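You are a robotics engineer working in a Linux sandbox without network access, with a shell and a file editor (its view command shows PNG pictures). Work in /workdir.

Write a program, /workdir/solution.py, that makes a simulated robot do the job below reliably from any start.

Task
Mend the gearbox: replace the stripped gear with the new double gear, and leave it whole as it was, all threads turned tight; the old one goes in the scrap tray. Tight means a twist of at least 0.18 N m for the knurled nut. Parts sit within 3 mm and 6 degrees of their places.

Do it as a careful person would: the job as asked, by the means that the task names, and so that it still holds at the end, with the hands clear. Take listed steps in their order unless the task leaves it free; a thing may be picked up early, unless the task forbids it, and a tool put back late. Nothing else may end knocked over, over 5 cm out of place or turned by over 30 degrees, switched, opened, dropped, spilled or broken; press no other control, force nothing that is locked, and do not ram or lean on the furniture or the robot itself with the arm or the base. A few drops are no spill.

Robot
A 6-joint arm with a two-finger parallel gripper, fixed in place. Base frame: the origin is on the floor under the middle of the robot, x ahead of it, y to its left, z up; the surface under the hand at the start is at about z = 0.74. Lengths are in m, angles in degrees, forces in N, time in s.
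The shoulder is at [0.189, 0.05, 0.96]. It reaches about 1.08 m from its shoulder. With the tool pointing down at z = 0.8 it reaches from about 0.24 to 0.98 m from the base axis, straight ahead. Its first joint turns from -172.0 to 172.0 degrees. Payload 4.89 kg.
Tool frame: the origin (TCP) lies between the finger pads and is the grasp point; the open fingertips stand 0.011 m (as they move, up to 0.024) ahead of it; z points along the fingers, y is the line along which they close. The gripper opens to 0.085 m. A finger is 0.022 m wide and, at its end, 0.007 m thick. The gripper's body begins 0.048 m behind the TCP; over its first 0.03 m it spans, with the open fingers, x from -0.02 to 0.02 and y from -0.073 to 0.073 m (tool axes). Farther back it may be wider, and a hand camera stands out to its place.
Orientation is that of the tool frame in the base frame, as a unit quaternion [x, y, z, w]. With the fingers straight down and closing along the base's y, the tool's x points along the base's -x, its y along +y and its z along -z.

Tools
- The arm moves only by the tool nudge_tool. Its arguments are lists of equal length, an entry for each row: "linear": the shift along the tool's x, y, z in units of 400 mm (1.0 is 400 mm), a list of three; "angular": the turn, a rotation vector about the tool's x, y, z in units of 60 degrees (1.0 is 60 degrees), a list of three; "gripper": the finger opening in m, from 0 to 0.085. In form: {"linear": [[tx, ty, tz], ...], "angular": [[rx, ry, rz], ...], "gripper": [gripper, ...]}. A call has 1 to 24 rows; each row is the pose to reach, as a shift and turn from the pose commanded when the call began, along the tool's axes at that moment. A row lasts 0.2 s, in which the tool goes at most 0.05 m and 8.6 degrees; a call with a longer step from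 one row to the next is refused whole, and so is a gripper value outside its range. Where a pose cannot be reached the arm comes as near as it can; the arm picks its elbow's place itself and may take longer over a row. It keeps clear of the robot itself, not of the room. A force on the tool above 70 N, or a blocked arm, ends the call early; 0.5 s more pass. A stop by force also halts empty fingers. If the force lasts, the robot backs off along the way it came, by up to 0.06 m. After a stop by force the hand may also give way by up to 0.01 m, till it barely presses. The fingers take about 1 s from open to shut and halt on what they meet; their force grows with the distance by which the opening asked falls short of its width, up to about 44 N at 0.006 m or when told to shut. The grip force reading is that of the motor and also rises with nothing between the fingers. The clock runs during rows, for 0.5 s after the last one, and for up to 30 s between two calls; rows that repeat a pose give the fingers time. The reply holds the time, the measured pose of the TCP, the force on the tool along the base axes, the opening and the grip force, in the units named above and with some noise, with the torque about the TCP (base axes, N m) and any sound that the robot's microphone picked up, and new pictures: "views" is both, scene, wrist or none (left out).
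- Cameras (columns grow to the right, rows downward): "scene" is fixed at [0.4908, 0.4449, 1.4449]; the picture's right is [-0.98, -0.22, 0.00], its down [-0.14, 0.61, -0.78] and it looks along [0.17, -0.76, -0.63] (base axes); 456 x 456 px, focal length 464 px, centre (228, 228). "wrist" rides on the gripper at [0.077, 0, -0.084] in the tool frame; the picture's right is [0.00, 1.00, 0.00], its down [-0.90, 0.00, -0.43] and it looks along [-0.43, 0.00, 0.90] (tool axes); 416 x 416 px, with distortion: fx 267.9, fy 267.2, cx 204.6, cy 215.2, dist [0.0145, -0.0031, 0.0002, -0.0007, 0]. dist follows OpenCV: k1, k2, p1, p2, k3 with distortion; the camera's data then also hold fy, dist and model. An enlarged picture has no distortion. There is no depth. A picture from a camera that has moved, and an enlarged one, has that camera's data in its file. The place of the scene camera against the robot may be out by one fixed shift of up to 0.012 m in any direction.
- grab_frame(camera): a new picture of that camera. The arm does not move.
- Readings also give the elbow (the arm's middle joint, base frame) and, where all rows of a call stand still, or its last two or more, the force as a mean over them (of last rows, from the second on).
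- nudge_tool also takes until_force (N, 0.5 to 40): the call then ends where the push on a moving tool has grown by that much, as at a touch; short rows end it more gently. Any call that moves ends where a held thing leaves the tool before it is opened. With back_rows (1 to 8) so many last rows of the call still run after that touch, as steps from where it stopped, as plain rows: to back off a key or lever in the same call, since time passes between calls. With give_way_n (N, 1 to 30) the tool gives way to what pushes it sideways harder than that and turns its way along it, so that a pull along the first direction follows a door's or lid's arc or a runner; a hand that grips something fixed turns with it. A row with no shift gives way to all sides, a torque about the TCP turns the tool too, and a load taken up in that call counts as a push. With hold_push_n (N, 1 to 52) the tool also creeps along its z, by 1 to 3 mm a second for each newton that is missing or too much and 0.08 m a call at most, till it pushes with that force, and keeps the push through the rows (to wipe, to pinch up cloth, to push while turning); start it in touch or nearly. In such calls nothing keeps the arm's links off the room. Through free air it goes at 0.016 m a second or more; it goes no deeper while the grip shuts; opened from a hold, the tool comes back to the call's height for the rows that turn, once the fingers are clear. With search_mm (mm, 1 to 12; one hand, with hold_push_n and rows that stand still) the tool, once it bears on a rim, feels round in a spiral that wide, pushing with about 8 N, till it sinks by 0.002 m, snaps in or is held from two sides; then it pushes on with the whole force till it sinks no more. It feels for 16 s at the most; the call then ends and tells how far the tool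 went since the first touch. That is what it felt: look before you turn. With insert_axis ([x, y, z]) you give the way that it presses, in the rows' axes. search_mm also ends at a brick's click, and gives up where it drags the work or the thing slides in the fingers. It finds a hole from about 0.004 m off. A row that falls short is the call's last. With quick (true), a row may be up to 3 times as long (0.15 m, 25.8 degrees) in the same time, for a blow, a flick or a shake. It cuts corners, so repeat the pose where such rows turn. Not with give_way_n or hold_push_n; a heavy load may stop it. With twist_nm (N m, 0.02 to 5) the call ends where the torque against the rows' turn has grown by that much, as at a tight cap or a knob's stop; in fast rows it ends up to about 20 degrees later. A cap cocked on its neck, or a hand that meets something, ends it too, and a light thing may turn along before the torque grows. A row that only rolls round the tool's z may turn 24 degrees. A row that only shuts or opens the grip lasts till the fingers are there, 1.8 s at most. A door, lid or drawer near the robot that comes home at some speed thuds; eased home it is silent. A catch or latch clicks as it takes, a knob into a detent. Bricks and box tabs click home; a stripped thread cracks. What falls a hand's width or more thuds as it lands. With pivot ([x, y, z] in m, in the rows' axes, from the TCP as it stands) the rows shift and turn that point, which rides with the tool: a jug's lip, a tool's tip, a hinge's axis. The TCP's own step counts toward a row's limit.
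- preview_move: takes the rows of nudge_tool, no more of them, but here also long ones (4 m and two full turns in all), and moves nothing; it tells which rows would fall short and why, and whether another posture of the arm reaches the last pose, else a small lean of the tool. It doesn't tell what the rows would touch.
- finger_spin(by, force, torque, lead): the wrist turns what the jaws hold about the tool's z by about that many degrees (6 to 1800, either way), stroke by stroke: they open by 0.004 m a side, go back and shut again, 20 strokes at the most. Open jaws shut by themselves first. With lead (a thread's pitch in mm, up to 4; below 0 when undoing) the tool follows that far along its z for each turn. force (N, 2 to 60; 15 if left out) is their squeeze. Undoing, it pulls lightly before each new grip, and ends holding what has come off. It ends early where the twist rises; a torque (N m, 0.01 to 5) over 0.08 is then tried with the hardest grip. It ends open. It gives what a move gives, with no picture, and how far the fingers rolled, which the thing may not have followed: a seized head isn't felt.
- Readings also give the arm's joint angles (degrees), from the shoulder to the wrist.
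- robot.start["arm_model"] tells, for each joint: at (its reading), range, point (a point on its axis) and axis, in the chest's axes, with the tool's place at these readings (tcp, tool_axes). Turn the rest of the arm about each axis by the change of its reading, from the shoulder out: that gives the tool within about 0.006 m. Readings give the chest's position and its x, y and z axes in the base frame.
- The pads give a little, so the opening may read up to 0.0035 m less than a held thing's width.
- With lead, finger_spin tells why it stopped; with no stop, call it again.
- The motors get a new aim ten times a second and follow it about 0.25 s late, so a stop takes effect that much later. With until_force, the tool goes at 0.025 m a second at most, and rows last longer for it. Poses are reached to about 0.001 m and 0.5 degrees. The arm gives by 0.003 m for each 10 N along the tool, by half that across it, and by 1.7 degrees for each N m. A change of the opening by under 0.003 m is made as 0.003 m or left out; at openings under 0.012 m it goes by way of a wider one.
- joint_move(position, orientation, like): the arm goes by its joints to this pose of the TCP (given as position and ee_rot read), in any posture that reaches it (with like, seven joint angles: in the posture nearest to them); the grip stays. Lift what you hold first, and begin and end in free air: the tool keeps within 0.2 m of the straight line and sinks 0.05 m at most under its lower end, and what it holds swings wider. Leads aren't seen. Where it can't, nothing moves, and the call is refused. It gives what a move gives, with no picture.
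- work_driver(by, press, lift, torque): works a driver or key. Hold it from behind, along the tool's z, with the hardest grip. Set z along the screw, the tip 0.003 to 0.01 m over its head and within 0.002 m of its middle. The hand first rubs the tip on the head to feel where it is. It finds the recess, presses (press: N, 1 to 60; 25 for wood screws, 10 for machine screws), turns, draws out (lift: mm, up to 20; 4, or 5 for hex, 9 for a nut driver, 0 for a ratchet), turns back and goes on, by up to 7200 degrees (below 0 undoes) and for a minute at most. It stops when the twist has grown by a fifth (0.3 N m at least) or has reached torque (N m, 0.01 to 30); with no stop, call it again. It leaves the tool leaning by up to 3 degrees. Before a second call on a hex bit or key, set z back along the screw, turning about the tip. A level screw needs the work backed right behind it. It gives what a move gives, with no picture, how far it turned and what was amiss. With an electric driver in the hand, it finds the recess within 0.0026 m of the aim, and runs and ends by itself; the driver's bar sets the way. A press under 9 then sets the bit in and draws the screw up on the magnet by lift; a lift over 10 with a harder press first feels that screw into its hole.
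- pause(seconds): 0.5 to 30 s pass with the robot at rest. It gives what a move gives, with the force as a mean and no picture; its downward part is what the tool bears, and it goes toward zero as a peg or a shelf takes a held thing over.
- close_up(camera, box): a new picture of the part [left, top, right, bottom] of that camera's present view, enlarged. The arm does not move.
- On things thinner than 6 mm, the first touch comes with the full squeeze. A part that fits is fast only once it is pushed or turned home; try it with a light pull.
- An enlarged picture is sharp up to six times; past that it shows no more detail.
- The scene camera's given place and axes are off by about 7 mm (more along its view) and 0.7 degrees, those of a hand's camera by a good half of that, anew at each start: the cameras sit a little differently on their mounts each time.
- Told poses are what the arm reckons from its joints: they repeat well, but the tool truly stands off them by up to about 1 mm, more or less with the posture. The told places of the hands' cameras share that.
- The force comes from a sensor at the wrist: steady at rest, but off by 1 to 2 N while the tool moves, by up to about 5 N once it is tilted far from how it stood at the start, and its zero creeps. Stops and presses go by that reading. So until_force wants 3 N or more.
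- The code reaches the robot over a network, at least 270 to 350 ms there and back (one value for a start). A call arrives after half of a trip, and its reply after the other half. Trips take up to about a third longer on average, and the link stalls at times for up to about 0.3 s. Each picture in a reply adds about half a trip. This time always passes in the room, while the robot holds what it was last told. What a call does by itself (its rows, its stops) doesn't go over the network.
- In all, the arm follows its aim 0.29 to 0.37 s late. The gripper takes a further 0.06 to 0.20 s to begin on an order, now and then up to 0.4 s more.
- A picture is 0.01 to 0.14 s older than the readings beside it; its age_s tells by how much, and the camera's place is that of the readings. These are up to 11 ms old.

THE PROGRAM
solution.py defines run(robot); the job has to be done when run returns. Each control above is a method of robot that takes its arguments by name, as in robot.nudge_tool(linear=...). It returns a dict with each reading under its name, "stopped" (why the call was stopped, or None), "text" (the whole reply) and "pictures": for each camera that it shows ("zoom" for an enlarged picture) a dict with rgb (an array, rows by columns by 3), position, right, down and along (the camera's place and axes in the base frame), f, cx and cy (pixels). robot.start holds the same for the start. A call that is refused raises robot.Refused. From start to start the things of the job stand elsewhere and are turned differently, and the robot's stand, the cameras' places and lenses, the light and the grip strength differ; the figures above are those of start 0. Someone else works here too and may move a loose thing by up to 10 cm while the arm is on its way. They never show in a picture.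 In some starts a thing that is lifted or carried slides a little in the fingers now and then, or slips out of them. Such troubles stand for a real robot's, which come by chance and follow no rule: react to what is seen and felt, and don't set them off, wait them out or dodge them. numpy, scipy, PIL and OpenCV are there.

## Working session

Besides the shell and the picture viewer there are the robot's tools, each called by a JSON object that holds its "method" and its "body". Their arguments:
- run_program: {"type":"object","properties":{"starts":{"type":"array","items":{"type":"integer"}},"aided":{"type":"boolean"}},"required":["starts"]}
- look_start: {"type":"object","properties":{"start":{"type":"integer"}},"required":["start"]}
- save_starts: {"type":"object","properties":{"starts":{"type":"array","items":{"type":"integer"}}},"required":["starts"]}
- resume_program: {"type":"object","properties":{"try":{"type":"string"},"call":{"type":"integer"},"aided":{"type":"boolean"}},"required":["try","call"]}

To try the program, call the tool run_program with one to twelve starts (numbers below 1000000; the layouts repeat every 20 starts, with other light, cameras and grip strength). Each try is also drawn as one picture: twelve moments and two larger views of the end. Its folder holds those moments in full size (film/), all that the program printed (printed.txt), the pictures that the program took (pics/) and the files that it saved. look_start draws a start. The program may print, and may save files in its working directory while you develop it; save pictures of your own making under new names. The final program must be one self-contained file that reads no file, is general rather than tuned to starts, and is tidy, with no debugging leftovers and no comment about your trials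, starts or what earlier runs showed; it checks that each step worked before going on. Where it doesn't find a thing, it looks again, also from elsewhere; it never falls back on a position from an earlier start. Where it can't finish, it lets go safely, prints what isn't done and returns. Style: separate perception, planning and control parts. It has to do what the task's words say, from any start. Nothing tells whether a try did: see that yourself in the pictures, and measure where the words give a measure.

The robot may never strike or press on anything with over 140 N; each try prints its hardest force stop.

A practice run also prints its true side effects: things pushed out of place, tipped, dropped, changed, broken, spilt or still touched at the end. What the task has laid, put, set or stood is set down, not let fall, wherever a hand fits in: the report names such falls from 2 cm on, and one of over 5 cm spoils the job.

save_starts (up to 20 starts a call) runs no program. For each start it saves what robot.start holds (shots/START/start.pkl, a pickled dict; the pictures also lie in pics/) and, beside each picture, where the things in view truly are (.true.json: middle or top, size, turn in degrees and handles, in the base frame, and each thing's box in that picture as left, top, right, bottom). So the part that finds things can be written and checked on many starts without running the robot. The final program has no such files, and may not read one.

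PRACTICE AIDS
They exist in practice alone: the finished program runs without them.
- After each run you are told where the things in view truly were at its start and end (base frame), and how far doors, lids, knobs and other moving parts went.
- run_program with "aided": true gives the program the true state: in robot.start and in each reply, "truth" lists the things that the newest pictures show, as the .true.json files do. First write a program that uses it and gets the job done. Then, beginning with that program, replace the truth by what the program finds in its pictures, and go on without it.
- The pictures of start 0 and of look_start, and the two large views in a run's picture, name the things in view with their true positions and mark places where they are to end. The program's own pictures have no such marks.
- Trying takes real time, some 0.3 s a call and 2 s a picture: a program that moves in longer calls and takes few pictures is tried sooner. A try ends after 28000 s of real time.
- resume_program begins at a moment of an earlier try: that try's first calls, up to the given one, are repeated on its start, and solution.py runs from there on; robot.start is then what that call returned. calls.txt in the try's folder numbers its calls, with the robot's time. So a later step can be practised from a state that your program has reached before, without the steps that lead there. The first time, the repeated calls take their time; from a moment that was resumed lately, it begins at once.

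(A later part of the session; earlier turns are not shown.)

```bash
cd /workdir && diff old/src_v4/a_model.py src/a_model.py; diff old/src_v4/b_see.py src/b_see.py | head -80; cat dev/tn.py; cat dev/sl.py; cat dev/lib.py
```

```text
234,235c234,237
< # The fixed parts of the gearbox: what is under the plate, the plate with its pins, the motor pinion.
< GEARBOX_BASE = stretch(rectangle(*PLATE_SIZE), -PLATE_ABOVE_BOARD, -6 * MM)
---
> # The fixed parts of the gearbox: the motor and the legs, the plate with its pins, the motor pinion.
> GEARBOX_BASE = [stretch(outline, -PLATE_ABOVE_BOARD, -6 * MM) for outline in (
>     rectangle(44 * MM, 44 * MM) + PINION_TOP[:2],
>     *(circle(7.5 * MM, corners=12) + foot for foot in rectangle(154 * MM, 58 * MM)))]
378,380c378,381
< def find_fixtures(picture, board, things):
<     """Prisms round whatever stands on the board besides the known things."""
<     known = picture.draw([solid for _, solid in things], grow=4)
---
> def find_fixtures(picture, board, frame, things):
>     """Prisms round whatever stands on the board besides the known things and the gearbox's shade."""
>     shade = frame.apply(stretch(rectangle(*PLATE_SIZE), -PLATE_ABOVE_BOARD, 0))
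>     known = picture.draw([shade, *(solid for _, solid in things)], grow=4)
417c418,419
<     It is 0 on thin lines, and where a known thing, given as (colour, solid), looks alike or may hide it."""
---
>     It is 0 on thin lines, in deep shade, and where a known thing, given as (colour, solid), looks alike
>     or may hide it."""
425,426c427,429
<     if colour is BLACK:         # its faces may shine
<         seen |= GREY.mask(picture) & on_board & ~picture.draw([solid for _, solid in things], grow=margin)
---
>     hidden |= picture.hsv[..., 2] < 0.3
>     if colour is BLACK:         # its faces may shine, and shadows on the board are not grey
>         seen = GREY.mask(picture) & (seen | on_board & ~picture.draw([solid for _, solid in things], grow=margin))
431a435,444
> def edge_pull(picture, colour, things, z):
>     """An image whose sum over a region is the length of the region's border that lies on sharp edges of
>     a colour. What is behind other things that rise above z is left out."""
>     slopes = np.array(np.gradient(colour.contrast(picture)))
>     steep = np.linalg.norm(slopes, axis=0)
>     hidden = picture.draw([solid for look, solid in things if look is not colour and solid[:, 2].max() > z], grow=2)
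>     down, across = slopes * steep / (steep ** 2 + 6 ** 2) * (picture.clear & ~hidden)
>     return -np.gradient(down, axis=0) - np.gradient(across, axis=1)
> 
> 
457a471,503
> class Silhouette:
>     """What one picture tells about a part near a point: `signs` sums to the share of its footprint that
>     a region has in its colour, and `edges` to the share of its girth that the region's border has on edges."""
> 
>     def __init__(self, picture, shape, colour, board, things, point):
>         self.picture, self.shape, self.colour, self.scale = picture, shape, colour, picture.scale(point)
>         self.signs = evidence(picture, colour, board, things, point[2]) / (shape.area * self.scale ** 2)
>         self.edges = edge_pull(picture, colour, things, point[2]) / (2 * np.pi * shape.radius * self.scale)
> 
>     def mask(self, pose, margin=0.0):
>         return self.picture.draw([pose.apply(solid) for solid in self.shape.bulk], round(margin * self.scale))
> 
>     def signs_in(self, mask, pose):
>         signs = self.signs[mask]
>         if self.colour is METAL:        # its sides may mirror the board
>             signs[(signs < 0) & ~self.picture.draw(self.shape.upper_faces(pose))[mask]] *= 0.2
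>         return signs
> 
>     def merit(self, pose):
>         mask = self.mask(pose)
>         return self.signs_in(mask, pose).sum() + (0.5 * self.edges[mask].sum() if self.colour is BLACK else 0)
> 
> 
> def confirm(views, pose):
>     """Whether silhouettes show a part at a pose: its colour inside and not around it, from two sides at least."""
>     inside = [view.signs_in(view.mask(pose), pose) for view in views]
>     filled, around = sum(map(np.sum, inside)), sum(view.signs[view.mask(pose, 5 * MM)].sum() for view in views)
>     if views[0].colour is BLACK and np.mean([view.edges[view.mask(pose)].sum() for view in views]) < 0.24:
>         return False        # a shadow has the colour, but not the sharp outline
>     return sum(signs.sum() > 0.25 for signs in inside) > 1 and around < 1.15 * filled \
>         and filled > 0.6 * np.abs(np.concatenate(inside)).sum()
> 
> 
465,466c511
<     views = [(picture, evidence(picture, colour, board, things, middle[2])) for picture in pictures]
<     areas = [shape.area * picture.scale(middle) ** 2 * len(views) for picture in pictures]
---
>     views = [Silhouette(picture, shape, colour, board, things, middle) for picture in pictures]
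471,479d515
<     def covered(pose, grow=0):
<         solids = [pose.apply(solid) for solid in shape.bulk]
<         for picture, signs in views:
<             mask = picture.draw(solids, grow=round(grow * picture.scale(middle)))
<             if colour is METAL and not grow:        # its sides may mirror the board
<                 yield np.where(picture.draw(shape.upper_faces(pose))[mask], signs[mask], signs[mask].clip(-0.2))
<             else:
<                 yield signs[mask]
"""tn.py [GLOB] [file] : nut locates vs labels; optional file overrides functions"""
exec(open('/workdir/dev/lib.py').read())
import glob,re,os
from multiprocessing import Pool
DIAG={}
if len(sys.argv)>2: exec(open(sys.argv[2]).read())
HAND={('021_start53',i):t for i,t in zip(range(1,8),(0,90,0,90,0,90,0))}
items=[]
for run in sorted(glob.glob('/workdir/runs/'+sys.argv[1])):
    try: L=open(run+'/log.txt').read().split('\n')
    except FileNotFoundError: continue
    T=[]; aided=any('TRUE' in l for l in L)
    for l in L:
        m=re.match(r'\s+TRUE (knurled nut) \(([-0-9., ]+)\) (\S+) (\S+)',l)
        if m: T.append((np.array(eval(m.group(2))),float(m.group(4))))
        m=re.match(r'\s+loc(\d+) #\d+ NUT',l)
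        if m: items.append((run,int(m.group(1)),list(T),aided))
def one(a):
    run,i,T,aided=a; L=loadloc(f'{run}/loc{i:03d}.pkl'); name=run[14:]
    known=[s.mean(axis=0) for c,s in L[4] if c is BLACK and len(s)==40]
    near=[t for t in T if apart(t[0],L[5])<0.04 and all(np.linalg.norm(t[0]-k)>.015 for k in known)]; t=near[-1] if near else None
    if name=='026_start31' and i>1: t=None
    if name=='027_start31': t=(np.array([.617,-.588,.763]),90) if apart(L[5],(.617,-.588))<.03 else None
    if name=='026_start28' and i==16: t=(t[0]+[-.0009,-.0019,-.006],90)
    if name=='017_start1' and i==2: t=(t[0]*[1,1,0]+[0,0,.757],0)
    if not aided: t=None if L[6] is None or name=='019_start42' else (L[6].apply(UP*7*MM)*[1,1,0]+[0,0,.757 if HAND.get((name,i),0)==0 else .763],HAND.get((name,i),0))
    DIAG.clear(); t0=time.time(); p=locate(*L[:6])
    if p is not None and Bench_buries(L,p): p=None; DIAG['buried']=1
    err=None if p is None or t is None else (p.apply(UP*7*MM)-t[0])*1e3
    ok=(p is None) if t is None else (p is not None and np.abs(err).max()<3.5 and abs(p.tilt/DEG-t[1])<7)
    return ok,'%s %s:%d true %s | %s | %s %.1fs'%('ok ' if ok else 'BAD',name,i,t and 'z%.0f tilt %.0f'%(t[0][2]*1e3,t[1]),p and '%s tilt %.0f'%(err.round(1) if err is not None else (p.p*1e3).round(),p.tilt/DEG),' '.join('%s %s'%(k,np.round(v,2)) for k,v in DIAG.items()),time.time()-t0)
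def Bench_buries(L,p):
    pl=[s for c,s in L[4] if c is METAL and len(s)==8 and np.ptp(s[:,2])<.0061][0]; q=p.apply(UP*9*MM)
    return cv2.pointPolygonTest(pl[:4,:2].astype(np.float32),(float(q[0]),float(q[1])),False)>0 and q[2]<pl[:,2].max()+.002
if __name__=='__main__':
    R=[]
    for r in Pool(2).imap(one,items): print(r[1],flush=True); R.append(r[0])
    print(sum(R),'of',len(R))
"""sl.py run:loc ... -> dev/m.png (pictures and evidence); 'redo' as first arg recomputes"""
exec(open('/workdir/dev/lib.py').read())
import os; DIAG={}
if os.environ.get('X'): exec(open(os.environ['X']).read())
ims=[]; redo=sys.argv[1]=='redo'
for a in sys.argv[1+redo:]:
    run,i=a.split(':'); L=loadloc(f'/workdir/runs/{run}/loc{int(i):03d}.pkl')
    pose=locate(*L[:6]) if redo else L[6]; print(a,L[5]*1e3,pose and show(pose),pose and pose.apply(UP*L[1].height/2)*1e3,pose and pose.tilt/DEG)
    x,y=locims(*L[:6],pose); ims+=x+y
sheet(ims,4 if len(ims)<=16 else 8,sz=330 if len(ims)<=16 else 200)
import json,sys,time
exec(open('/workdir/src/a_model.py').read()+open('/workdir/src/b_see.py').read())
np.set_printoptions(precision=2,suppress=True,linewidth=200)
def load(path):
    d=json.load(open(path[:-4]+'.json')); d['rgb']=cv2.imread(path)[...,::-1].copy(); return d
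CAM=Pose([.077,0,-.0845],Rotation.from_matrix(np.array([[0,1,0],[-.9026,0,-.4305],[-.4305,0,.9026]]).T))
def pic(path,mount=Pose(),opening=.085):
    s=load(path); tool=told_camera(s)*CAM.inv(); p=Picture(s,mount,[tool.apply(h) for h in hand_solids(opening)]); p.tool=tool; return p
def overlay(p,shape,pose,hid=(),k=2):
    im=p.rgb.copy(); im[~p.clear]=im[~p.clear]*.7+[70,0,70]; im=cv2.resize(im,None,fx=k,fy=k,interpolation=cv2.INTER_CUBIC).clip(0,255).astype(np.uint8)
    for e,c in zip(visible_edges(p,shape,pose,hid),[(255,0,0),(255,255,0)]):
        for u in p.project(pose.apply(e[:,:3])): cv2.circle(im,tuple(np.rint((u+.5)*k-.5).astype(int)),1,c,-1)
    return im[...,::-1]
def sheet(ims,n,path='/workdir/dev/m.png',sz=None):
    ims=[cv2.resize(i,(sz,sz),interpolation=cv2.INTER_AREA) if sz else i for i in ims]
    while len(ims)%n: ims.append(np.zeros_like(ims[0]))
    cv2.imwrite(path,np.vstack([np.hstack(ims[i:i+n]) for i in range(0,len(ims),n)]))
def show(pose,ref=Pose()):
    q=ref.inv()*pose; z=q.rot.apply(UP); return '%s yaw %.2f tilt %s'%(q.p*1e3,q.yaw/DEG,z[:2]/DEG)
import pickle
def loadfit(path):
    d=pickle.load(open(path,'rb')); p=Picture.__new__(Picture); p.rgb=d['rgb'].astype(np.float32)
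    p.hsv=cv2.cvtColor(cv2.GaussianBlur(p.rgb,(0,0),0.7)/255,cv2.COLOR_RGB2HSV); p.focal=d['f']; p.centre=d['c']; p.told=Pose(*d['told']); p.camera=Pose(*d['cam']); p.clear=d['clear']
    p.tool=Pose(*d['tool']); p.opening=d['opening']; p.shape=globals()[d['shape']]; p.colour=globals()[d['colour']]; p.guess=Pose(*d['guess']); p.pose=Pose(*d['pose']); p.q=d['q']; p.plays=d['plays']; p.board_z=d['board_z']; p.name=d['shape']
    return p
def mkpic(d):
    p=Picture.__new__(Picture); p.rgb=d['rgb'].astype(np.float32)
    p.hsv=cv2.cvtColor(cv2.GaussianBlur(p.rgb,(0,0),0.7)/255,cv2.COLOR_RGB2HSV); p.focal=d['f']; p.centre=d['c']; p.told=Pose(*d['told']); p.camera=Pose(*d['cam']); p.clear=d['clear']; return p
def up(p): return None if p is None else Pose(p[0], Rotation.from_quat(p[1]))
def loadloc(path):
    d=pickle.load(open(path,'rb')); G=globals()
    T=[]
    for c,s in d['things']:
        if c=='BLACK' and len(s)==8 and np.ptp(s[:,:2],axis=0).max()>.1:
            e=s[0]-s[1]; fr=level(s.mean(axis=0)*[1,1,0]+UP*(s[:,2].max()+.006),np.arctan2(e[1],e[0])); T+=[(c,fr.apply(x)) for x in GEARBOX_BASE]
        else: T.append((c,s))
    d['things']=T
    return [mkpic(p) for p in d['pictures']],G[d['shape']],G[d['colour']],up(d['board']),[(G['GREY' if c=='METAL' and s[:,2].max()<up(d['board']).p[2]+.0101 and s[:,2].max()>up(d['board']).p[2]+.0099 else c],s) for c,s in d['things']],d['near'],up(d['pose'])
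def locims(pics,shape,colour,board,things,near,pose):
    a,b=[],[]
    for p in pics:
        im=p.rgb.clip(0,255).astype(np.uint8)[...,::-1].copy(); s=evidence(p,colour,board,things,board.p[2]+.012)
        e=np.zeros_like(im)+128; e[s>0]=255; e[s<0]=0
        if pose:
            m=p.draw([pose.apply(x) for x in shape.bulk]).astype(np.uint8)
            for i in (im,e): cv2.drawContours(i,cv2.findContours(m,cv2.RETR_LIST,cv2.CHAIN_APPROX_NONE)[0],-1,(0,0,255),1)
        a.append(im); b.append(e)
    while len(a)<4: a.append(a[0]*0); b.append(a[0]*0)
    return a,b
```

```bash
cd /workdir && cat src/e_job.py
```

```text
# ======================================================================================
# The job
# ======================================================================================

TRIES = 12                  # attempts at one step
TIGHTENING_TORQUE = 0.3     # N m


class Job:
    """Works through the steps. Before each attempt at one it takes stock of where everything is,
    and a step counts as done only when that shows it."""

    def __init__(self, robot):
        reach = Reach(robot.start)
        self.refused = robot.Refused
        self.arm = Arm(robot, reach)
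        self.eyes = Eyes(robot, self.arm)
        self.bench = bench = Bench()
        self.planner = Planner(bench, reach, self.eyes.camera)
        self.hold = None            # the part in the hand
        self.close_view = None      # the latest picture of the gearbox
        self.measured = self.stock_taken = False

        def off(name, part):
            return f"take off {name}", lambda: not bench.at_gearbox(part), lambda: self.take_off(part)

        def on(name, part):
            return f"fit {name}", lambda: part.seated, lambda: self.put_on(part)

        self.steps = [
            off("the first nut", bench.nuts[0]),
            off("the second nut", bench.nuts[1]),
            off("the bridge", bench.bridge),
            off("the output gear", bench.output),
            ("put the stripped gear in the scrap tray", self.is_scrapped, self.scrap),
            on("the new gear", bench.new),
            on("the output gear", bench.output),
            on("the bridge", bench.bridge),
            on("and tighten the first nut", bench.nuts[1]),
            on("and tighten the second nut", bench.nuts[0]),
            ("leave the stripped gear in the scrap tray", self.is_scrapped, self.scrap),
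        ]

    def work(self):
        while self.steps:
            name, done, attempt = self.steps[0]
            self.persist(done, attempt)
            print(f"Done: {name}.")
            self.steps.pop(0)

    def persist(self, done, attempt):
        for tries_left in reversed(range(TRIES + 1)):
            try:
                if not self.stock_taken:
                    self.take_stock()
                if done():
                    return
                if tries_left:
                    self.stock_taken = False
                    attempt()
            except (Setback, self.refused, np.linalg.LinAlgError) as setback:
                print(f"Setback: {setback}.")
        raise Trouble("too many attempts have failed")

    def withdraw(self):
        """Sets down whatever is held, and takes the hand up and away."""
        arm = self.arm
        with contextlib.suppress(Trouble, self.refused):
            self.empty_hand()
        with contextlib.suppress(Trouble, self.refused):
            if arm.held_width:
                arm.feel(arm.aim.at_height(self.bench.board_z), 3 * MM)
                self.let_go(arm.opening)
        with contextlib.suppress(Trouble, self.refused):
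            arm.move(self.planner.within_reach(arm.aim.at_height(max(arm.aim.p[2], self.bench.safe_z + 0.12))))

    # ---- getting about

    def go(self, target, opening=None):
        """Moves to a pose over everything on the board, and feels its way down to it.
        The fingers change their opening only once the hand is up."""
        arm = self.arm
        *waypoints, last = self.planner.route(arm.aim, target, self.hold)
        for pose in waypoints:
            if not pose.is_near(arm.aim, 3 * MM, 2 * DEG):
                arm.move(pose)
        arm.grip = opening or arm.grip
        arm.move(last)
        if opening:
            arm.set_fingers(opening)
        if not last.is_near(target, 0.5 * MM, 1 * DEG) and arm.feel(target, 5 * MM, 8.0):
            arm.move(last)
            raise Setback("something is in the way")

    def look_from(self, view, points=None):
        self.go(view, FULL_OPENING)
        return self.eyes.look(points)

    # ---- finding out where things are

    def take_stock(self):
        self.empty_hand()
        if not self.measured:
            self.measure()
        self.sight_gearbox()
        bench, picture = self.bench, self.survey()
        for part in bench.parts:
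            if part.pose and not part.seated and not self.is_there(part, picture):
                part.lose(part.pose.p, tumbled=False)
        for part in bench.parts:
            if part.pose is None:
                self.find(part)
        bench.fixtures = bench.fixtures or find_fixtures(picture, bench.board, bench.frame, bench.things())
        self.stock_taken = True

    def survey(self):
        """Looks at the whole board, for the tray and the bare places."""
        bench = self.bench
        for view in self.planner.board_views():
            picture = self.look_from(view)
            if bench.bare is None:
                board, whole = find_board(picture, bench.board_z)
                bench.place_board(board if whole else bench.board)
            bench.bare = bench.plan.lay(picture, TEAL.mask(picture)) > 0.8
            bench.tray = find_tray(picture, bench.board, bench.tray)
            if bench.tray:
                return picture
        raise Trouble("the scrap tray is not to be seen")

    def find_board(self):
        """Finds the board with the scene camera, or else by looking round, and sets the colours by it."""
        bench, planner = self.bench, self.planner
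        board, _ = find_board(self.eyes.scene(), bench.board_z)
        for azimuth in np.array([-40, -10, 20, 50, -70]) * DEG:
            target = planner.reach.base * [1, 1, 0] + 0.65 * heading(azimuth) + UP * bench.board_z
            view = None if board else planner.overview(target, azimuth + np.pi, 0.45)
            if view:
                board, _ = find_board(self.look_from(view), bench.board_z)
        for _ in range(4 if board else 0):
            bench.place_board(board)
            for view in itertools.islice(planner.board_views(), 1):
                picture = self.look_from(view)
                seen, whole = find_board(picture, bench.board_z)
                board = seen or board
                if whole:
                    bench.place_board(board)
                    self.eyes.gains *= white_balance(picture, board)
                    return
        raise Trouble("the project board is not to be seen")

    def find_gearbox(self):
        bench = self.bench
        for view in self.planner.board_views():
            picture = self.look_from(view)
            frame = find_gearbox(picture, bench.board)
            if frame and self.measured:
                frame = level(frame.p, bench.frame.yaw + wrap(frame.yaw - bench.frame.yaw, np.pi))
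            elif frame:
                frame = face_output_gear(picture, frame)
            if frame:
                return bench.place_gearbox(frame)
        raise Trouble("the gearbox is not to be seen")

    def measure(self):
        """Calibrates the hand camera on the gearbox's plate, whose height it feels by a touch on the bridge."""
        bench, arm, planner = self.bench, self.arm, self.planner
        self.find_board()
        self.find_gearbox()
        around = PLATE_SHAPE.surroundings(bench.frame, 18 * MM)
        pictures = [self.look_from(view, around) for view in planner.calibration_views()]
        if len(pictures) < 3:
            raise Trouble("the gearbox is out of reach")
        _, frame, agreement = calibrate(pictures, bench.frame)
        if agreement < 0.6:
            raise Setback("the pictures of the gearbox do not agree")
        top = frame.apply([-35 * MM, 0, BRIDGE_SEAT[2] + BRIDGE_SHAPE.height])
        touch = backed_off(hand_pose(top, planner.working_yaw), fingertip(SHUT))
        self.go(touch.raised(22 * MM), SHUT)
        met = arm.feel(touch.raised(-10 * MM), 1.5 * MM, 3.0)
        rise = arm.pose.p[2] - touch.p[2]
        arm.move(touch.raised(35 * MM))
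        if not met or abs(rise) > 7 * MM:
            raise Setback("the bridge is not where it was seen")
        bench.board_z += rise
        bench.place_board(bench.board)
        self.eyes.mount, frame, _ = calibrate(pictures, frame.raised(rise))
        bench.place_gearbox(frame)
        self.sight_gearbox()
        if not frame.is_near(bench.frame, 3 * MM, 2 * DEG):
            raise Setback("the gearbox has been moved")
        self.measured = True

    def sight_gearbox(self):
        """Measures the gearbox's pose from close by; if it is not plainly there, seeks it first."""
        bench = self.bench
        for least in (0.85, GOOD_FIT):
            view = self.planner.gearbox_view()
            if view is None:
                raise Trouble("the gearbox is out of reach")
            self.close_view = self.look_from(view, PLATE_SHAPE.surroundings(bench.frame, 12 * MM))
            frame, agreement = fit(self.close_view, PLATE_SHAPE, METAL, bench.frame, 10 * MM,
                                   hidden_by=gearbox_works(bench.frame))
            if agreement > least:
                return bench.place_gearbox(frame)
            self.find_gearbox()
        raise Setback("the gearbox could not be measured")

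    def evidence(self, part, picture):
        bench = self.bench
        return evidence(picture, part.colour, bench.board, bench.things(part), bench.board_z + 12 * MM)

    def is_there(self, part, picture):
        return shows(picture, self.evidence(part, picture), part.shape, part.pose)

    def is_home(self, part):
        """Whether the picture of the gearbox shows a gear or the bridge on its seat."""
        seat = self.bench.seat(part)
        above = [solid for _, solid in self.bench.things(part) if solid[:, 2].max() > seat.p[2] + 4 * MM]
        colour = ANY_SHADE if part.colour is METAL else part.colour
        pose, agreement = fit(self.close_view, part.shape, colour, seat, 4 * MM, hidden_by=above, holes=False)
        return agreement > (GOOD_FIT if colour is ANY_SHADE else 0.4) and apart(pose.p, seat.p) < 2.2 * MM

    def small_teeth(self):
        """The direction of a tooth of the double gear's small wheel, in the gearbox."""
        return tooth_phase(self.close_view, BRIGHT, self.bench.frame.apply(DOUBLE_SEAT + UP * DOUBLE_SHAPE.height))

    def find(self, part):
        """Looks for a part on its seat, flat on the board, and any way up anywhere."""
        bench, last = self.bench, part.last_place
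        near_gearbox = last is not None and beyond(bench.frame, PLATE_SIZE, last) < 30 * MM
        if near_gearbox and part not in bench.nuts and self.is_home(part):
            return part.rest(bench.seat(part), seated=True)
        tried = list(part.misses)
        for view in self.planner.board_views():
            picture = self.look_from(view)
            signs = self.evidence(part, picture)
            flat = [pose for pose in find_footprints(picture, part.shape, signs > 0, bench.board_z, bench.board.p, 0.36)
                    if beyond(bench.board, BOARD_SIZE, pose.p) < 0 < beyond(bench.frame, PLATE_SIZE, pose.p)]
            if flat and not part.tumbled:
                return part.rest(flat[0])
            blobs = bench.likely_places(picture, find_blobs(picture, signs, part.shape, bench.board_z), last)
            points = [pose.p + UP * part.shape.waist for pose in flat]
            points += [blob for blob in blobs if all(apart(blob, point) > 15 * MM for point in points)]
            points.sort(key=lambda point: sum(apart(point, other) < 15 * MM for other in tried))
            for point in points[:3] + ([last * [1, 1, 0] + UP * bench.plate_z] if near_gearbox else []):
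                tried.append(point)
                if self.inspect(part, point):
                    return
        raise Setback(f"the {part.name} is not to be seen")

    def inspect(self, part, point):
        """Looks at a point from several sides; tells whether that showed how the part lies there."""
        bench = self.bench
        around = stretch(circle(part.shape.radius + 25 * MM), -15 * MM, 25 * MM) + point
        pictures = [self.look_from(view, around) for view in self.planner.inspection_views(point)]
        pose = len(pictures) > 1 and locate(pictures, part.shape, part.colour, bench.board, bench.things(part), point)
        if not pose or bench.buries(pose.apply(UP * part.shape.waist)):
            return False
        bench.settle(part, pose)
        return True

    def check_grip(self):
        """Measures how the part sits in the fingers; tells whether the picture showed that well."""
        hold, tool = self.hold, self.arm.pose
        guess, shape, colour = tool * hold.pose, hold.part.shape, hold.part.colour
        if colour is METAL and beyond(self.bench.frame, PLATE_SIZE, guess.p) < 0:
            colour = ANY_SHADE
        picture = self.eyes.look(shape.surroundings(guess, 8 * MM))
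        pose = measure_held(picture, shape, colour, guess, tool.rot.apply([0, 1, 0]))
        if pose:
            hold.pose = tool.inv() * pose
        return bool(pose)

    # ---- taking hold and letting go

    def pick_up(self, part):
        """Takes a part from where it is and lifts it; a nut on a stud is unscrewed for that."""
        arm = self.arm
        tool, hold = self.aim_at(part)
        if arm.feel(tool, 3 * MM, 5.0):
            part.shunned.append(tool.yaw)
            arm.move(backed_off(tool, HOVER))
            raise Setback(f"the fingers met something at the {part.name}")
        pose, threaded = part.pose, self.bench.on_stud(part)
        part.lose(pose.p, tumbled=part.seated)
        if not (self.unscrew(hold.grip.width) if threaded else arm.close_on(hold.grip.width)):
            part.tumbled = True
            part.misses.append(pose.p)
            self.let_go(hold.grip.width)
            raise Setback(f"the {part.name} did not come into the grip")
        if not threaded:
            hold.pose = arm.pose.inv() * pose
            hold.pose.p[1] = hold.pose.p[1] - hold.pose.apply(UP * hold.grip.low)[1]
        self.hold = hold
        self.lift()

    def aim_at(self, part):
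        """Plans a grasp and goes to just short of it; a part that lies flat is measured from there."""
        if part.seated and part.shape is DOUBLE_SHAPE:
            part.pose = level(part.pose.p, self.small_teeth())
        hover = None
        while True:
            grasp = self.planner.grasp(part, self.arm.aim)
            if grasp is None:
                self.shove(part)
                raise Setback(f"the {part.name} lay where the hand could not grip it")
            measured = hover is not None
            hover = backed_off(grasp[0], HOVER)
            self.go(hover, grasp[1].grip.width + JAW_ROOM)
            if measured or not self.bench.lies_flat(part):
                return grasp
            picture = self.eyes.look(part.shape.surroundings(part.pose, 20 * MM))
            pose = measure_flat(picture, part.shape, part.colour, part.pose.p)
            if pose is None:
                there = self.is_there(part, picture)
                if there and part.tumbled:
                    grasp[1].doubtful = True
                    return grasp
                part.lose(part.pose.p, tumbled=there)
                raise Setback(f"the {part.name} does not lie as it did")
            part.pose = pose

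    def shove(self, part):
        """Pushes a part gently out of a tight place, if there is a way to."""
        arm, stroke = self.arm, self.planner.shove(part)
        part.lose(part.pose.p, tumbled=True)
        if stroke is None:
            return part.misses.append(part.last_place)
        start, end = stroke
        part.shunned.append(start.yaw)
        self.go(start, SHUT)
        arm.feel(end, 4 * MM, 10.0)
        part.lose(part.last_place + arm.aim.p - start.p, tumbled=True)
        arm.move(arm.aim.shifted(5 * MM * (start.p - end.p) / apart(start.p, end.p)))

    def unscrew(self, width):
        """Undoes the nut between the fingers; tells whether it has come off and is held."""
        for _ in range(NUT_TURNS):
            self.arm.spin(-2, 1.0, width)
            if "come off" in self.arm.stopped or "nothing" in self.arm.stopped:
                return self.arm.held_width is not None
        return False

    def lift(self):
        """Raises the held part clear of the pins, without lifting the gearbox with it."""
        arm, bench, hold = self.arm, self.bench, self.hold
        corners = hold.corners(arm.aim)
        z = arm.aim.p[2] + 25 * MM
        if beyond(bench.frame, PLATE_SIZE, corners).min() < 0:
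            z = arm.aim.p[2] + bench.plate_z + STUD_TOP + 6 * MM - corners[:, 2].min()
        for _ in range(4):
            if arm.aim.p[2] > z - 1 * MM or not arm.feel(arm.aim.at_height(z), 2.5 * MM, 7.0, give_way_n=3):
                return
        hold.part.lose(corners.mean(axis=0), tumbled=True)
        self.let_go(hold.grip.width)
        raise Setback(f"the {hold.part.name} sticks")

    def let_go(self, width):
        self.hold = None
        self.arm.set_fingers(min(width + JAW_ROOM, FULL_OPENING))
        self.arm.move(backed_off(self.arm.aim, HOVER))

    def set_down(self, tool):
        """Lowers the held part till it touches, and lets go if that is at about the tool pose given."""
        arm, bench, hold = self.arm, self.bench, self.hold
        self.go(tool.raised(40 * MM))
        met = arm.feel(tool.raised(12 * MM), 4 * MM) or arm.feel(tool.raised(-9 * MM), 1.5 * MM)
        pose = arm.pose * hold.pose
        if not met or arm.pose.p[2] - tool.p[2] > 7 * MM:
            bench.bare &= np.linalg.norm(bench.plan.points[..., :2] - pose.p[:2], axis=-1) > 30 * MM
            arm.move(tool.raised(40 * MM))
            raise Setback(f"the {hold.part.name} found no level place")
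        if pose.tilt > 10 * DEG or (hold.part.tumbled and not hold.square):
            hold.part.lose(pose.p, tumbled=True)
        else:
            hold.part.rest(level(pose.p, pose.yaw))
            hold.part.pose = hold.part.pose.at_height(bench.floor(hold.part))
        self.let_go(hold.grip.width)

    def empty_hand(self):
        """Sets the held part down on bare board, or takes note that it has slipped out."""
        if self.hold and not self.arm.held_width:
            self.hold.part.lose((self.arm.pose * self.hold.pose).p, tumbled=True)
            self.hold = None
        if self.hold:
            tool = self.planner.parking(self.hold, self.arm.aim)
            if tool is None:
                raise Trouble(f"there is no free place for the {self.hold.part.name}")
            self.set_down(tool)

    # ---- taking apart

    def take_off(self, part):
        self.pick_up(part)
        self.empty_hand()

    def scrap(self):
        self.pick_up(self.bench.old)
        if not self.hold.square:
            return self.empty_hand()
        tool = self.planner.tray_place(self.hold)
        if tool is None:
            raise Trouble("the scrap tray is out of reach")
        self.set_down(tool)

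    def is_scrapped(self):
        """Whether the stripped gear is in the tray: set down there, unless it can no longer be gripped."""
        old = self.bench.old
        return self.bench.in_tray(old) and not (old.tumbled and self.planner.grasp(old, self.arm.aim))

    # ---- putting together

    def put_on(self, part):
        """Picks a part up and fits it. One that is not held squarely is set down for a new grip."""
        bench = self.bench
        mate_phase = None
        if part is bench.new:
            mate_phase = tooth_phase(self.close_view, BRASS, bench.frame.apply(PINION_TOP))
        elif part is bench.output:
            mate_phase = self.small_teeth()
        self.pick_up(part)
        if self.hold.square and self.check_grip() and self.hold.square:
            self.go(self.planner.seating(self.hold, mate_phase).raised(part.entry + 9 * MM))
            self.check_grip()
            if self.hold.square:
                fasten = self.screw_on if part in bench.nuts else self.slide_on
                return fasten(part, self.planner.seating(self.hold, mate_phase))
        self.empty_hand()

    def slide_on(self, part, tool):
        """Lowers the held part over its pin and onto its seat."""
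        arm = self.arm
        self.go(tool.raised(part.entry + 8 * MM))
        gap = np.inf
        for attempt in range(8):
            met = arm.feel(arm.aim.at_height(tool.p[2] - 9 * MM), 1.5 * MM, 7.0, give_way_n=2)
            gap, before = arm.pose.p[2] - tool.p[2], gap
            if not met or gap > part.entry + 3 * MM:
                break
            if gap < 3.5 * MM:
                if before - gap > 0.7 * MM and attempt < 7:
                    continue
                part.lose(self.bench.seat(part).p, tumbled=True)
                return self.let_go(self.hold.grip.width)
            if before - gap > 1 * MM:
                continue
            if gap > part.entry - 3 * MM or part.shape.oblong:
                arm.search()
            else:
                arm.move(arm.aim.raised(2.5 * MM))
                arm.twirl(self.bench.seat(part).p, 0.35 * BIG_PITCH, push=False)
        self.lift()
        raise Setback(f"the {part.name} does not go down on its seat")

    def screw_on(self, nut, tool):
        """Starts the held nut on its stud; once a light pull shows that its thread has caught, turns it tight."""
        arm = self.arm
        self.go(tool.raised(nut.entry + 6 * MM))
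        for attempt in range(4):
            met = arm.feel(arm.aim.at_height(tool.p[2] + nut.entry - 7 * MM), 1 * MM, 4.0, give_way_n=2)
            gap = arm.pose.p[2] - tool.p[2]
            if not met or gap > nut.entry + 4 * MM:
                break
            if gap > nut.entry or attempt % 2:
                arm.search()
            axis = (arm.pose * self.hold.pose).p
            arm.twirl(axis, -100 * DEG)
            if arm.feel(arm.aim.raised(4 * MM), 1 * MM, 3.5):
                return self.tighten(nut, axis)
            arm.twirl(axis, 100 * DEG, push=False)
        self.lift()
        raise Setback("the nut's thread does not catch")

    def tighten(self, nut, axis):
        """Runs a started nut down its thread. It is tight if it takes the torque at the thread's end."""
        arm, seat, grip = self.arm, self.bench.seat(nut), self.hold.grip
        self.hold = None
        nut.lose(seat.p, tumbled=True)
        arm.set_fingers(grip.width + JAW_ROOM)
        turns, ending = 0.0, ""
        for _ in range(NUT_TURNS):
            tips = seat.p[2] + max(NUT_TURNS - turns, 0) * THREAD_PITCH_MM * MM + grip.tips
            arm.move(backed_off(hand_pose([*axis[:2], tips], arm.aim.yaw), fingertip(grip.width)))
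            turns += arm.spin(2, TIGHTENING_TORQUE, grip.width)
            axis, ending = arm.pose.p, arm.stopped
            if "torque asked for" in ending or "nothing" in ending:
                break
        tight = "torque asked for" in ending and turns > NUT_TURNS - 1.5
        if tight:
            nut.rest(seat, seated=True)
        self.let_go(grip.width)
        if not tight:
            raise Setback("the nut did not run down its thread")


def run(robot):
    job = Job(robot)
    try:
        job.work()
    except Trouble as trouble:
        print(f"Stopped: {trouble}. Not done: " + "; ".join(name for name, _, _ in job.steps) + ".")
    finally:
        job.withdraw()
```

```bash
cd /workdir && grep -n "GEARBOX_BASE" src/*.py dev/*.py; sed -n 1,200p src/c_plan.py
```

```text
src/a_model.py:235:GEARBOX_BASE = [stretch(outline, -PLATE_ABOVE_BOARD, -6 * MM) for outline in (
src/c_plan.py:118:        groups = [(self.frame, BLACK, GEARBOX_BASE), (self.frame, METAL, GEARBOX_METAL),
dev/lib.py:35:            e=s[0]-s[1]; fr=level(s.mean(axis=0)*[1,1,0]+UP*(s[:,2].max()+.006),np.arctan2(e[1],e[0])); T+=[(c,fr.apply(x)) for x in GEARBOX_BASE]
dev/t19.py:14:        m=p.draw([fr.apply(GEARBOX_BASE)])&~p.draw([fr.apply(s) for s in feet+[motor]+GEARBOX_METAL]+[s for c,s in d['things'] if not(c=='BLACK' and len(s)==8)],grow=4)&p.clear

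# ======================================================================================
# Planning
# ======================================================================================

TABLE_Z = 0.74
HOVER = 60 * MM                 # how far short of a grasp the hand stops to look
JAW_ROOM = 16 * MM              # how much wider than a part the fingers open
SHUT = 13 * MM                  # the opening of fingers that touch or push
SHOVE_RUN_UP = 24 * MM          # how far short of a part a push begins
LEANS = (-60 * DEG, 40 * DEG)   # how far the hand can lean near the board: camera up, camera down


class Grip:
    """A place to close the fingers on a part: across `width`, between two heights on its axis,
    with the fingertips at height `tips`. On a hub they must not go lower, for the wheel is there.
    The hand can be turned about the axis in steps of `period`, and set off along the part's x by `offsets`."""

    def __init__(self, width, low, high, tips, period=30 * DEG, hub=False, offsets=(0,)):
        self.width, self.low, self.high, self.tips = np.array([width, low, high, tips]) * MM
        self.period, self.hub, self.offsets = period, hub, np.array(offsets) * MM

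    def contact(self, tool):
        """The length of the line of contact with the pads, for a tool pose in the part's frame."""
        line = tool.inv().apply(np.outer(np.linspace(self.low, self.high, 21), UP))
        on_pad = (np.abs(line[:, 0]) < 10.5 * MM) & (line[:, 2] < fingertip(self.width) - 0.5 * MM)
        return on_pad.mean() * (self.high - self.low)


class Part:
    """A loose part: how it looks, how it is gripped, where it belongs, and where it is.
    It is fitted with the first of its grips."""

    def __init__(self, name, shape, colour, grips, seat, pin_top):
        self.name, self.shape, self.colour, self.grips = name, shape, colour, grips
        self.seat = seat                    # its place in the gearbox
        self.entry = pin_top - seat[2]      # how far above its seat it meets its pin
        self.seated = True
        self.pose = None                    # where it rests, if that is known
        self.last_place = None              # where it was, if not
        self.tumbled = False                # it may lie any way up
        self.shunned = []                   # hand yaws at which the fingers met something
        self.misses = []                    # places where it seemed to be, but could not be had

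    def rest(self, pose, seated=False):
        self.pose, self.seated, self.tumbled, self.shunned, self.misses = pose, seated, False, [], []

    def lose(self, place, tumbled):
        self.pose, self.seated, self.last_place = None, False, place
        self.tumbled |= tumbled


class Hold:
    """A part in the hand: by which grip, and its pose in the tool frame."""

    def __init__(self, part, grip, pose):
        self.part, self.grip, self.pose = part, grip, pose
        self.doubtful = False

    @property
    def square(self):
        """Whether the part can be fitted like this, by an upright hand."""
        return self.grip is self.part.grips[0] and not self.doubtful and abs(self.pose.p[0]) < 15 * MM \
            and (hand_pose([0, 0, 0], 0) * self.pose).tilt < 3.5 * DEG

    def corners(self, tool):
        return (tool * self.pose).apply(self.part.shape.corners)


def make_parts():
    """The two nuts, the bridge, the output gear, the stripped gear and the new gear."""
    wheel, bar = Grip(55.5, 0, 8, 1.3), Grip(28, 0, 8, 1.3, np.pi, offsets=range(-60, 61, 20))
    nuts = [Part("knurled nut", NUT_SHAPE, BLACK, [Grip(26, 4, 14, 3)], seat, STUD_TOP) for seat in NUT_SEATS]
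    bridge = Part("bearing bridge", BRIDGE_SHAPE, METAL, [bar], BRIDGE_SEAT, STUD_TOP)
    output = Part("output gear", OUTPUT_SHAPE, BLUE, [Grip(14, 8, 26, 11, hub=True), wheel], OUTPUT_SEAT, AXLE_TOP)
    old, new = (Part(name, DOUBLE_SHAPE, colour, [Grip(23, 8, 20, 9.7, SMALL_PITCH, hub=True), wheel],
                     DOUBLE_SEAT, AXLE_TOP) for name, colour in (("stripped gear", ORANGE), ("new double gear", GREEN)))
    new.seated = False
    return nuts, bridge, output, old, new


class Bench:
    """What is known about the things on the table."""

    def __init__(self):
        self.board_z = TABLE_Z + BOARD_THICKNESS
        self.board = self.frame = self.tray = None
        self.plan = self.bare = None        # a grid over the board, and where it is bare
        self.fixtures = []
        self.nuts, self.bridge, self.output, self.old, self.new = make_parts()
        self.parts = [*self.nuts, self.bridge, self.output, self.old, self.new]

    @property
    def plate_z(self):
        return self.board_z + PLATE_ABOVE_BOARD

    @property
    def safe_z(self):
        """The height above which nothing on the board is in the way."""
        return self.plate_z + GEARBOX_TOP + 8 * MM

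    def seat(self, part):
        return self.frame * Pose(part.seat)

    def place_board(self, board):
        self.board = board.at_height(self.board_z)
        self.plan = Plan(board.p, 0.42, self.board_z, 1.5 * MM)

    def place_gearbox(self, frame):
        self.frame = frame
        for part in self.parts:
            if part.seated:
                part.pose = self.seat(part)

    def things(self, *skip):
        """What stands on the board besides the parts to skip, as (colour, convex point set)."""
        things = [(GREY, solid) for solid in self.fixtures]
        groups = [(self.frame, BLACK, GEARBOX_BASE), (self.frame, METAL, GEARBOX_METAL),
                  (self.frame, BRASS, [MOTOR_PINION]), (self.tray, RED, TRAY_SOLIDS)]
        groups += [(part.pose, part.colour, part.shape.bulk) for part in self.parts if part not in skip]
        return things + [(colour, pose.apply(solid)) for pose, colour, solids in groups
                         if pose is not None for solid in solids]

    def at_gearbox(self, part):
        """Whether a part is in the gearbox, lies on it or leans on it."""
        corners = part.pose.apply(part.shape.corners)
        return beyond(self.frame, PLATE_SIZE, corners).min() < 3 * MM and corners[:, 2].max() > self.plate_z - 8 * MM

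    def in_tray(self, part):
        return self.tray is not None and beyond(self.tray, TRAY_SIZE, part.pose.p) < -8 * MM \
            and part.pose.apply(part.shape.corners)[:, 2].min() < self.board_z + 12 * MM

    def on_stud(self, part):
        return part in self.nuts and part.pose.tilt < 12 * DEG and any(
            apart(part.pose.p, self.seat(nut).p) < 4 * MM for nut in self.nuts) \
            and 25 * MM < part.pose.p[2] - self.plate_z < STUD_TOP + 2 * MM

    def buries(self, point):
        """Whether the middle of a part at a point would be in the gearbox's plate, or under it."""
        return beyond(self.frame, PLATE_SIZE, point) < 0 and point[2] < self.plate_z + 2 * MM

    def floor(self, part):
        """The height at which a part would lie flat, where it is."""
        return self.board_z + TRAY_FLOOR * self.in_tray(part)

    def lies_flat(self, part):
        return part.pose.tilt < 9 * DEG and abs(part.pose.p[2] - self.floor(part)) < 2.5 * MM

    def settle(self, part, pose):
        """Takes a roughly measured pose; a part that is about level, or about on its seat, is so."""
        part.pose, part.tumbled = level(pose.p, pose.yaw) if pose.tilt < 7 * DEG else pose, True
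        if self.lies_flat(part):
            part.pose = level([*pose.p[:2], self.floor(part)], pose.yaw)
        elif part not in self.nuts and pose.tilt < 6 * DEG and np.linalg.norm(pose.p - self.seat(part).p) < 2 * MM:
            part.rest(self.seat(part), seated=True)

    def likely_places(self, picture, pixels, last):
        """The points that pixels show on the gearbox or the board, nearest to `last` first; then those just off it."""
        points = []
        for pixel in pixels:
            high = picture.cast(self.plate_z + 15 * MM, pixel)
            on_gearbox = beyond(self.frame, PLATE_SIZE, high) < 0
            points.append(high if on_gearbox else picture.cast(self.board_z + 10 * MM, pixel))
        return sorted((point for point in points if beyond(self.board, BOARD_SIZE, point) < 40 * MM),
                      key=lambda point: (beyond(self.board, BOARD_SIZE, point) > 0,
                                         apart(point, self.frame.p if last is None else last)))


class Relief:
    """The height of whatever stands on the table. What is beside the board is not known, and
    is taken to rise with the distance from it."""

    MARGINS = np.array([8, 5, 3, 1.5]) * MM

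    def __init__(self, bench, *skip):
        self.plan = plan = bench.plan
        off = beyond(bench.board, BOARD_SIZE + 12 * MM, plan.points)
        ground = np.where(off < 0, 0, 1.4 * np.maximum(off - 30 * MM, 0) - BOARD_THICKNESS) + bench.board_z
        tops = np.zeros(ground.shape, np.float32)
        for solid in sorted((solid for _, solid in bench.things(*skip)), key=lambda solid: solid[:, 2].max()):
            fill(tops, plan.cells(solid), solid[:, 2].max())
        for part in skip:
            if part.seated:     # its own pin is inside it
                fill(tops, plan.cells(part.pose.apply(stretch(circle(5 * MM), 0, 0))), part.pose.p[2])
        self.heights = np.maximum(ground, tops).astype(np.float32)
        self.grown = np.dstack([cv2.dilate(self.heights, disc(round(margin / plan.cell))) for margin in self.MARGINS])

    def room(self, points):
        """How much room the points have to their sides, up to the widest margin; 0 for none."""
        return self.MARGINS[np.all(points[:, 2:] > self.plan.read(self.grown, points), axis=0)].max(initial=0)


class Reach:
    """Which poses the arm can take in its present posture, from the robot's arm model."""

    MARGIN = 13 * DEG
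    LOWEST_WRIST = TABLE_Z + 0.15       # keeps the wrist's housings above everything on the board

    def __init__(self, start):
        model = start["arm_model"]
```

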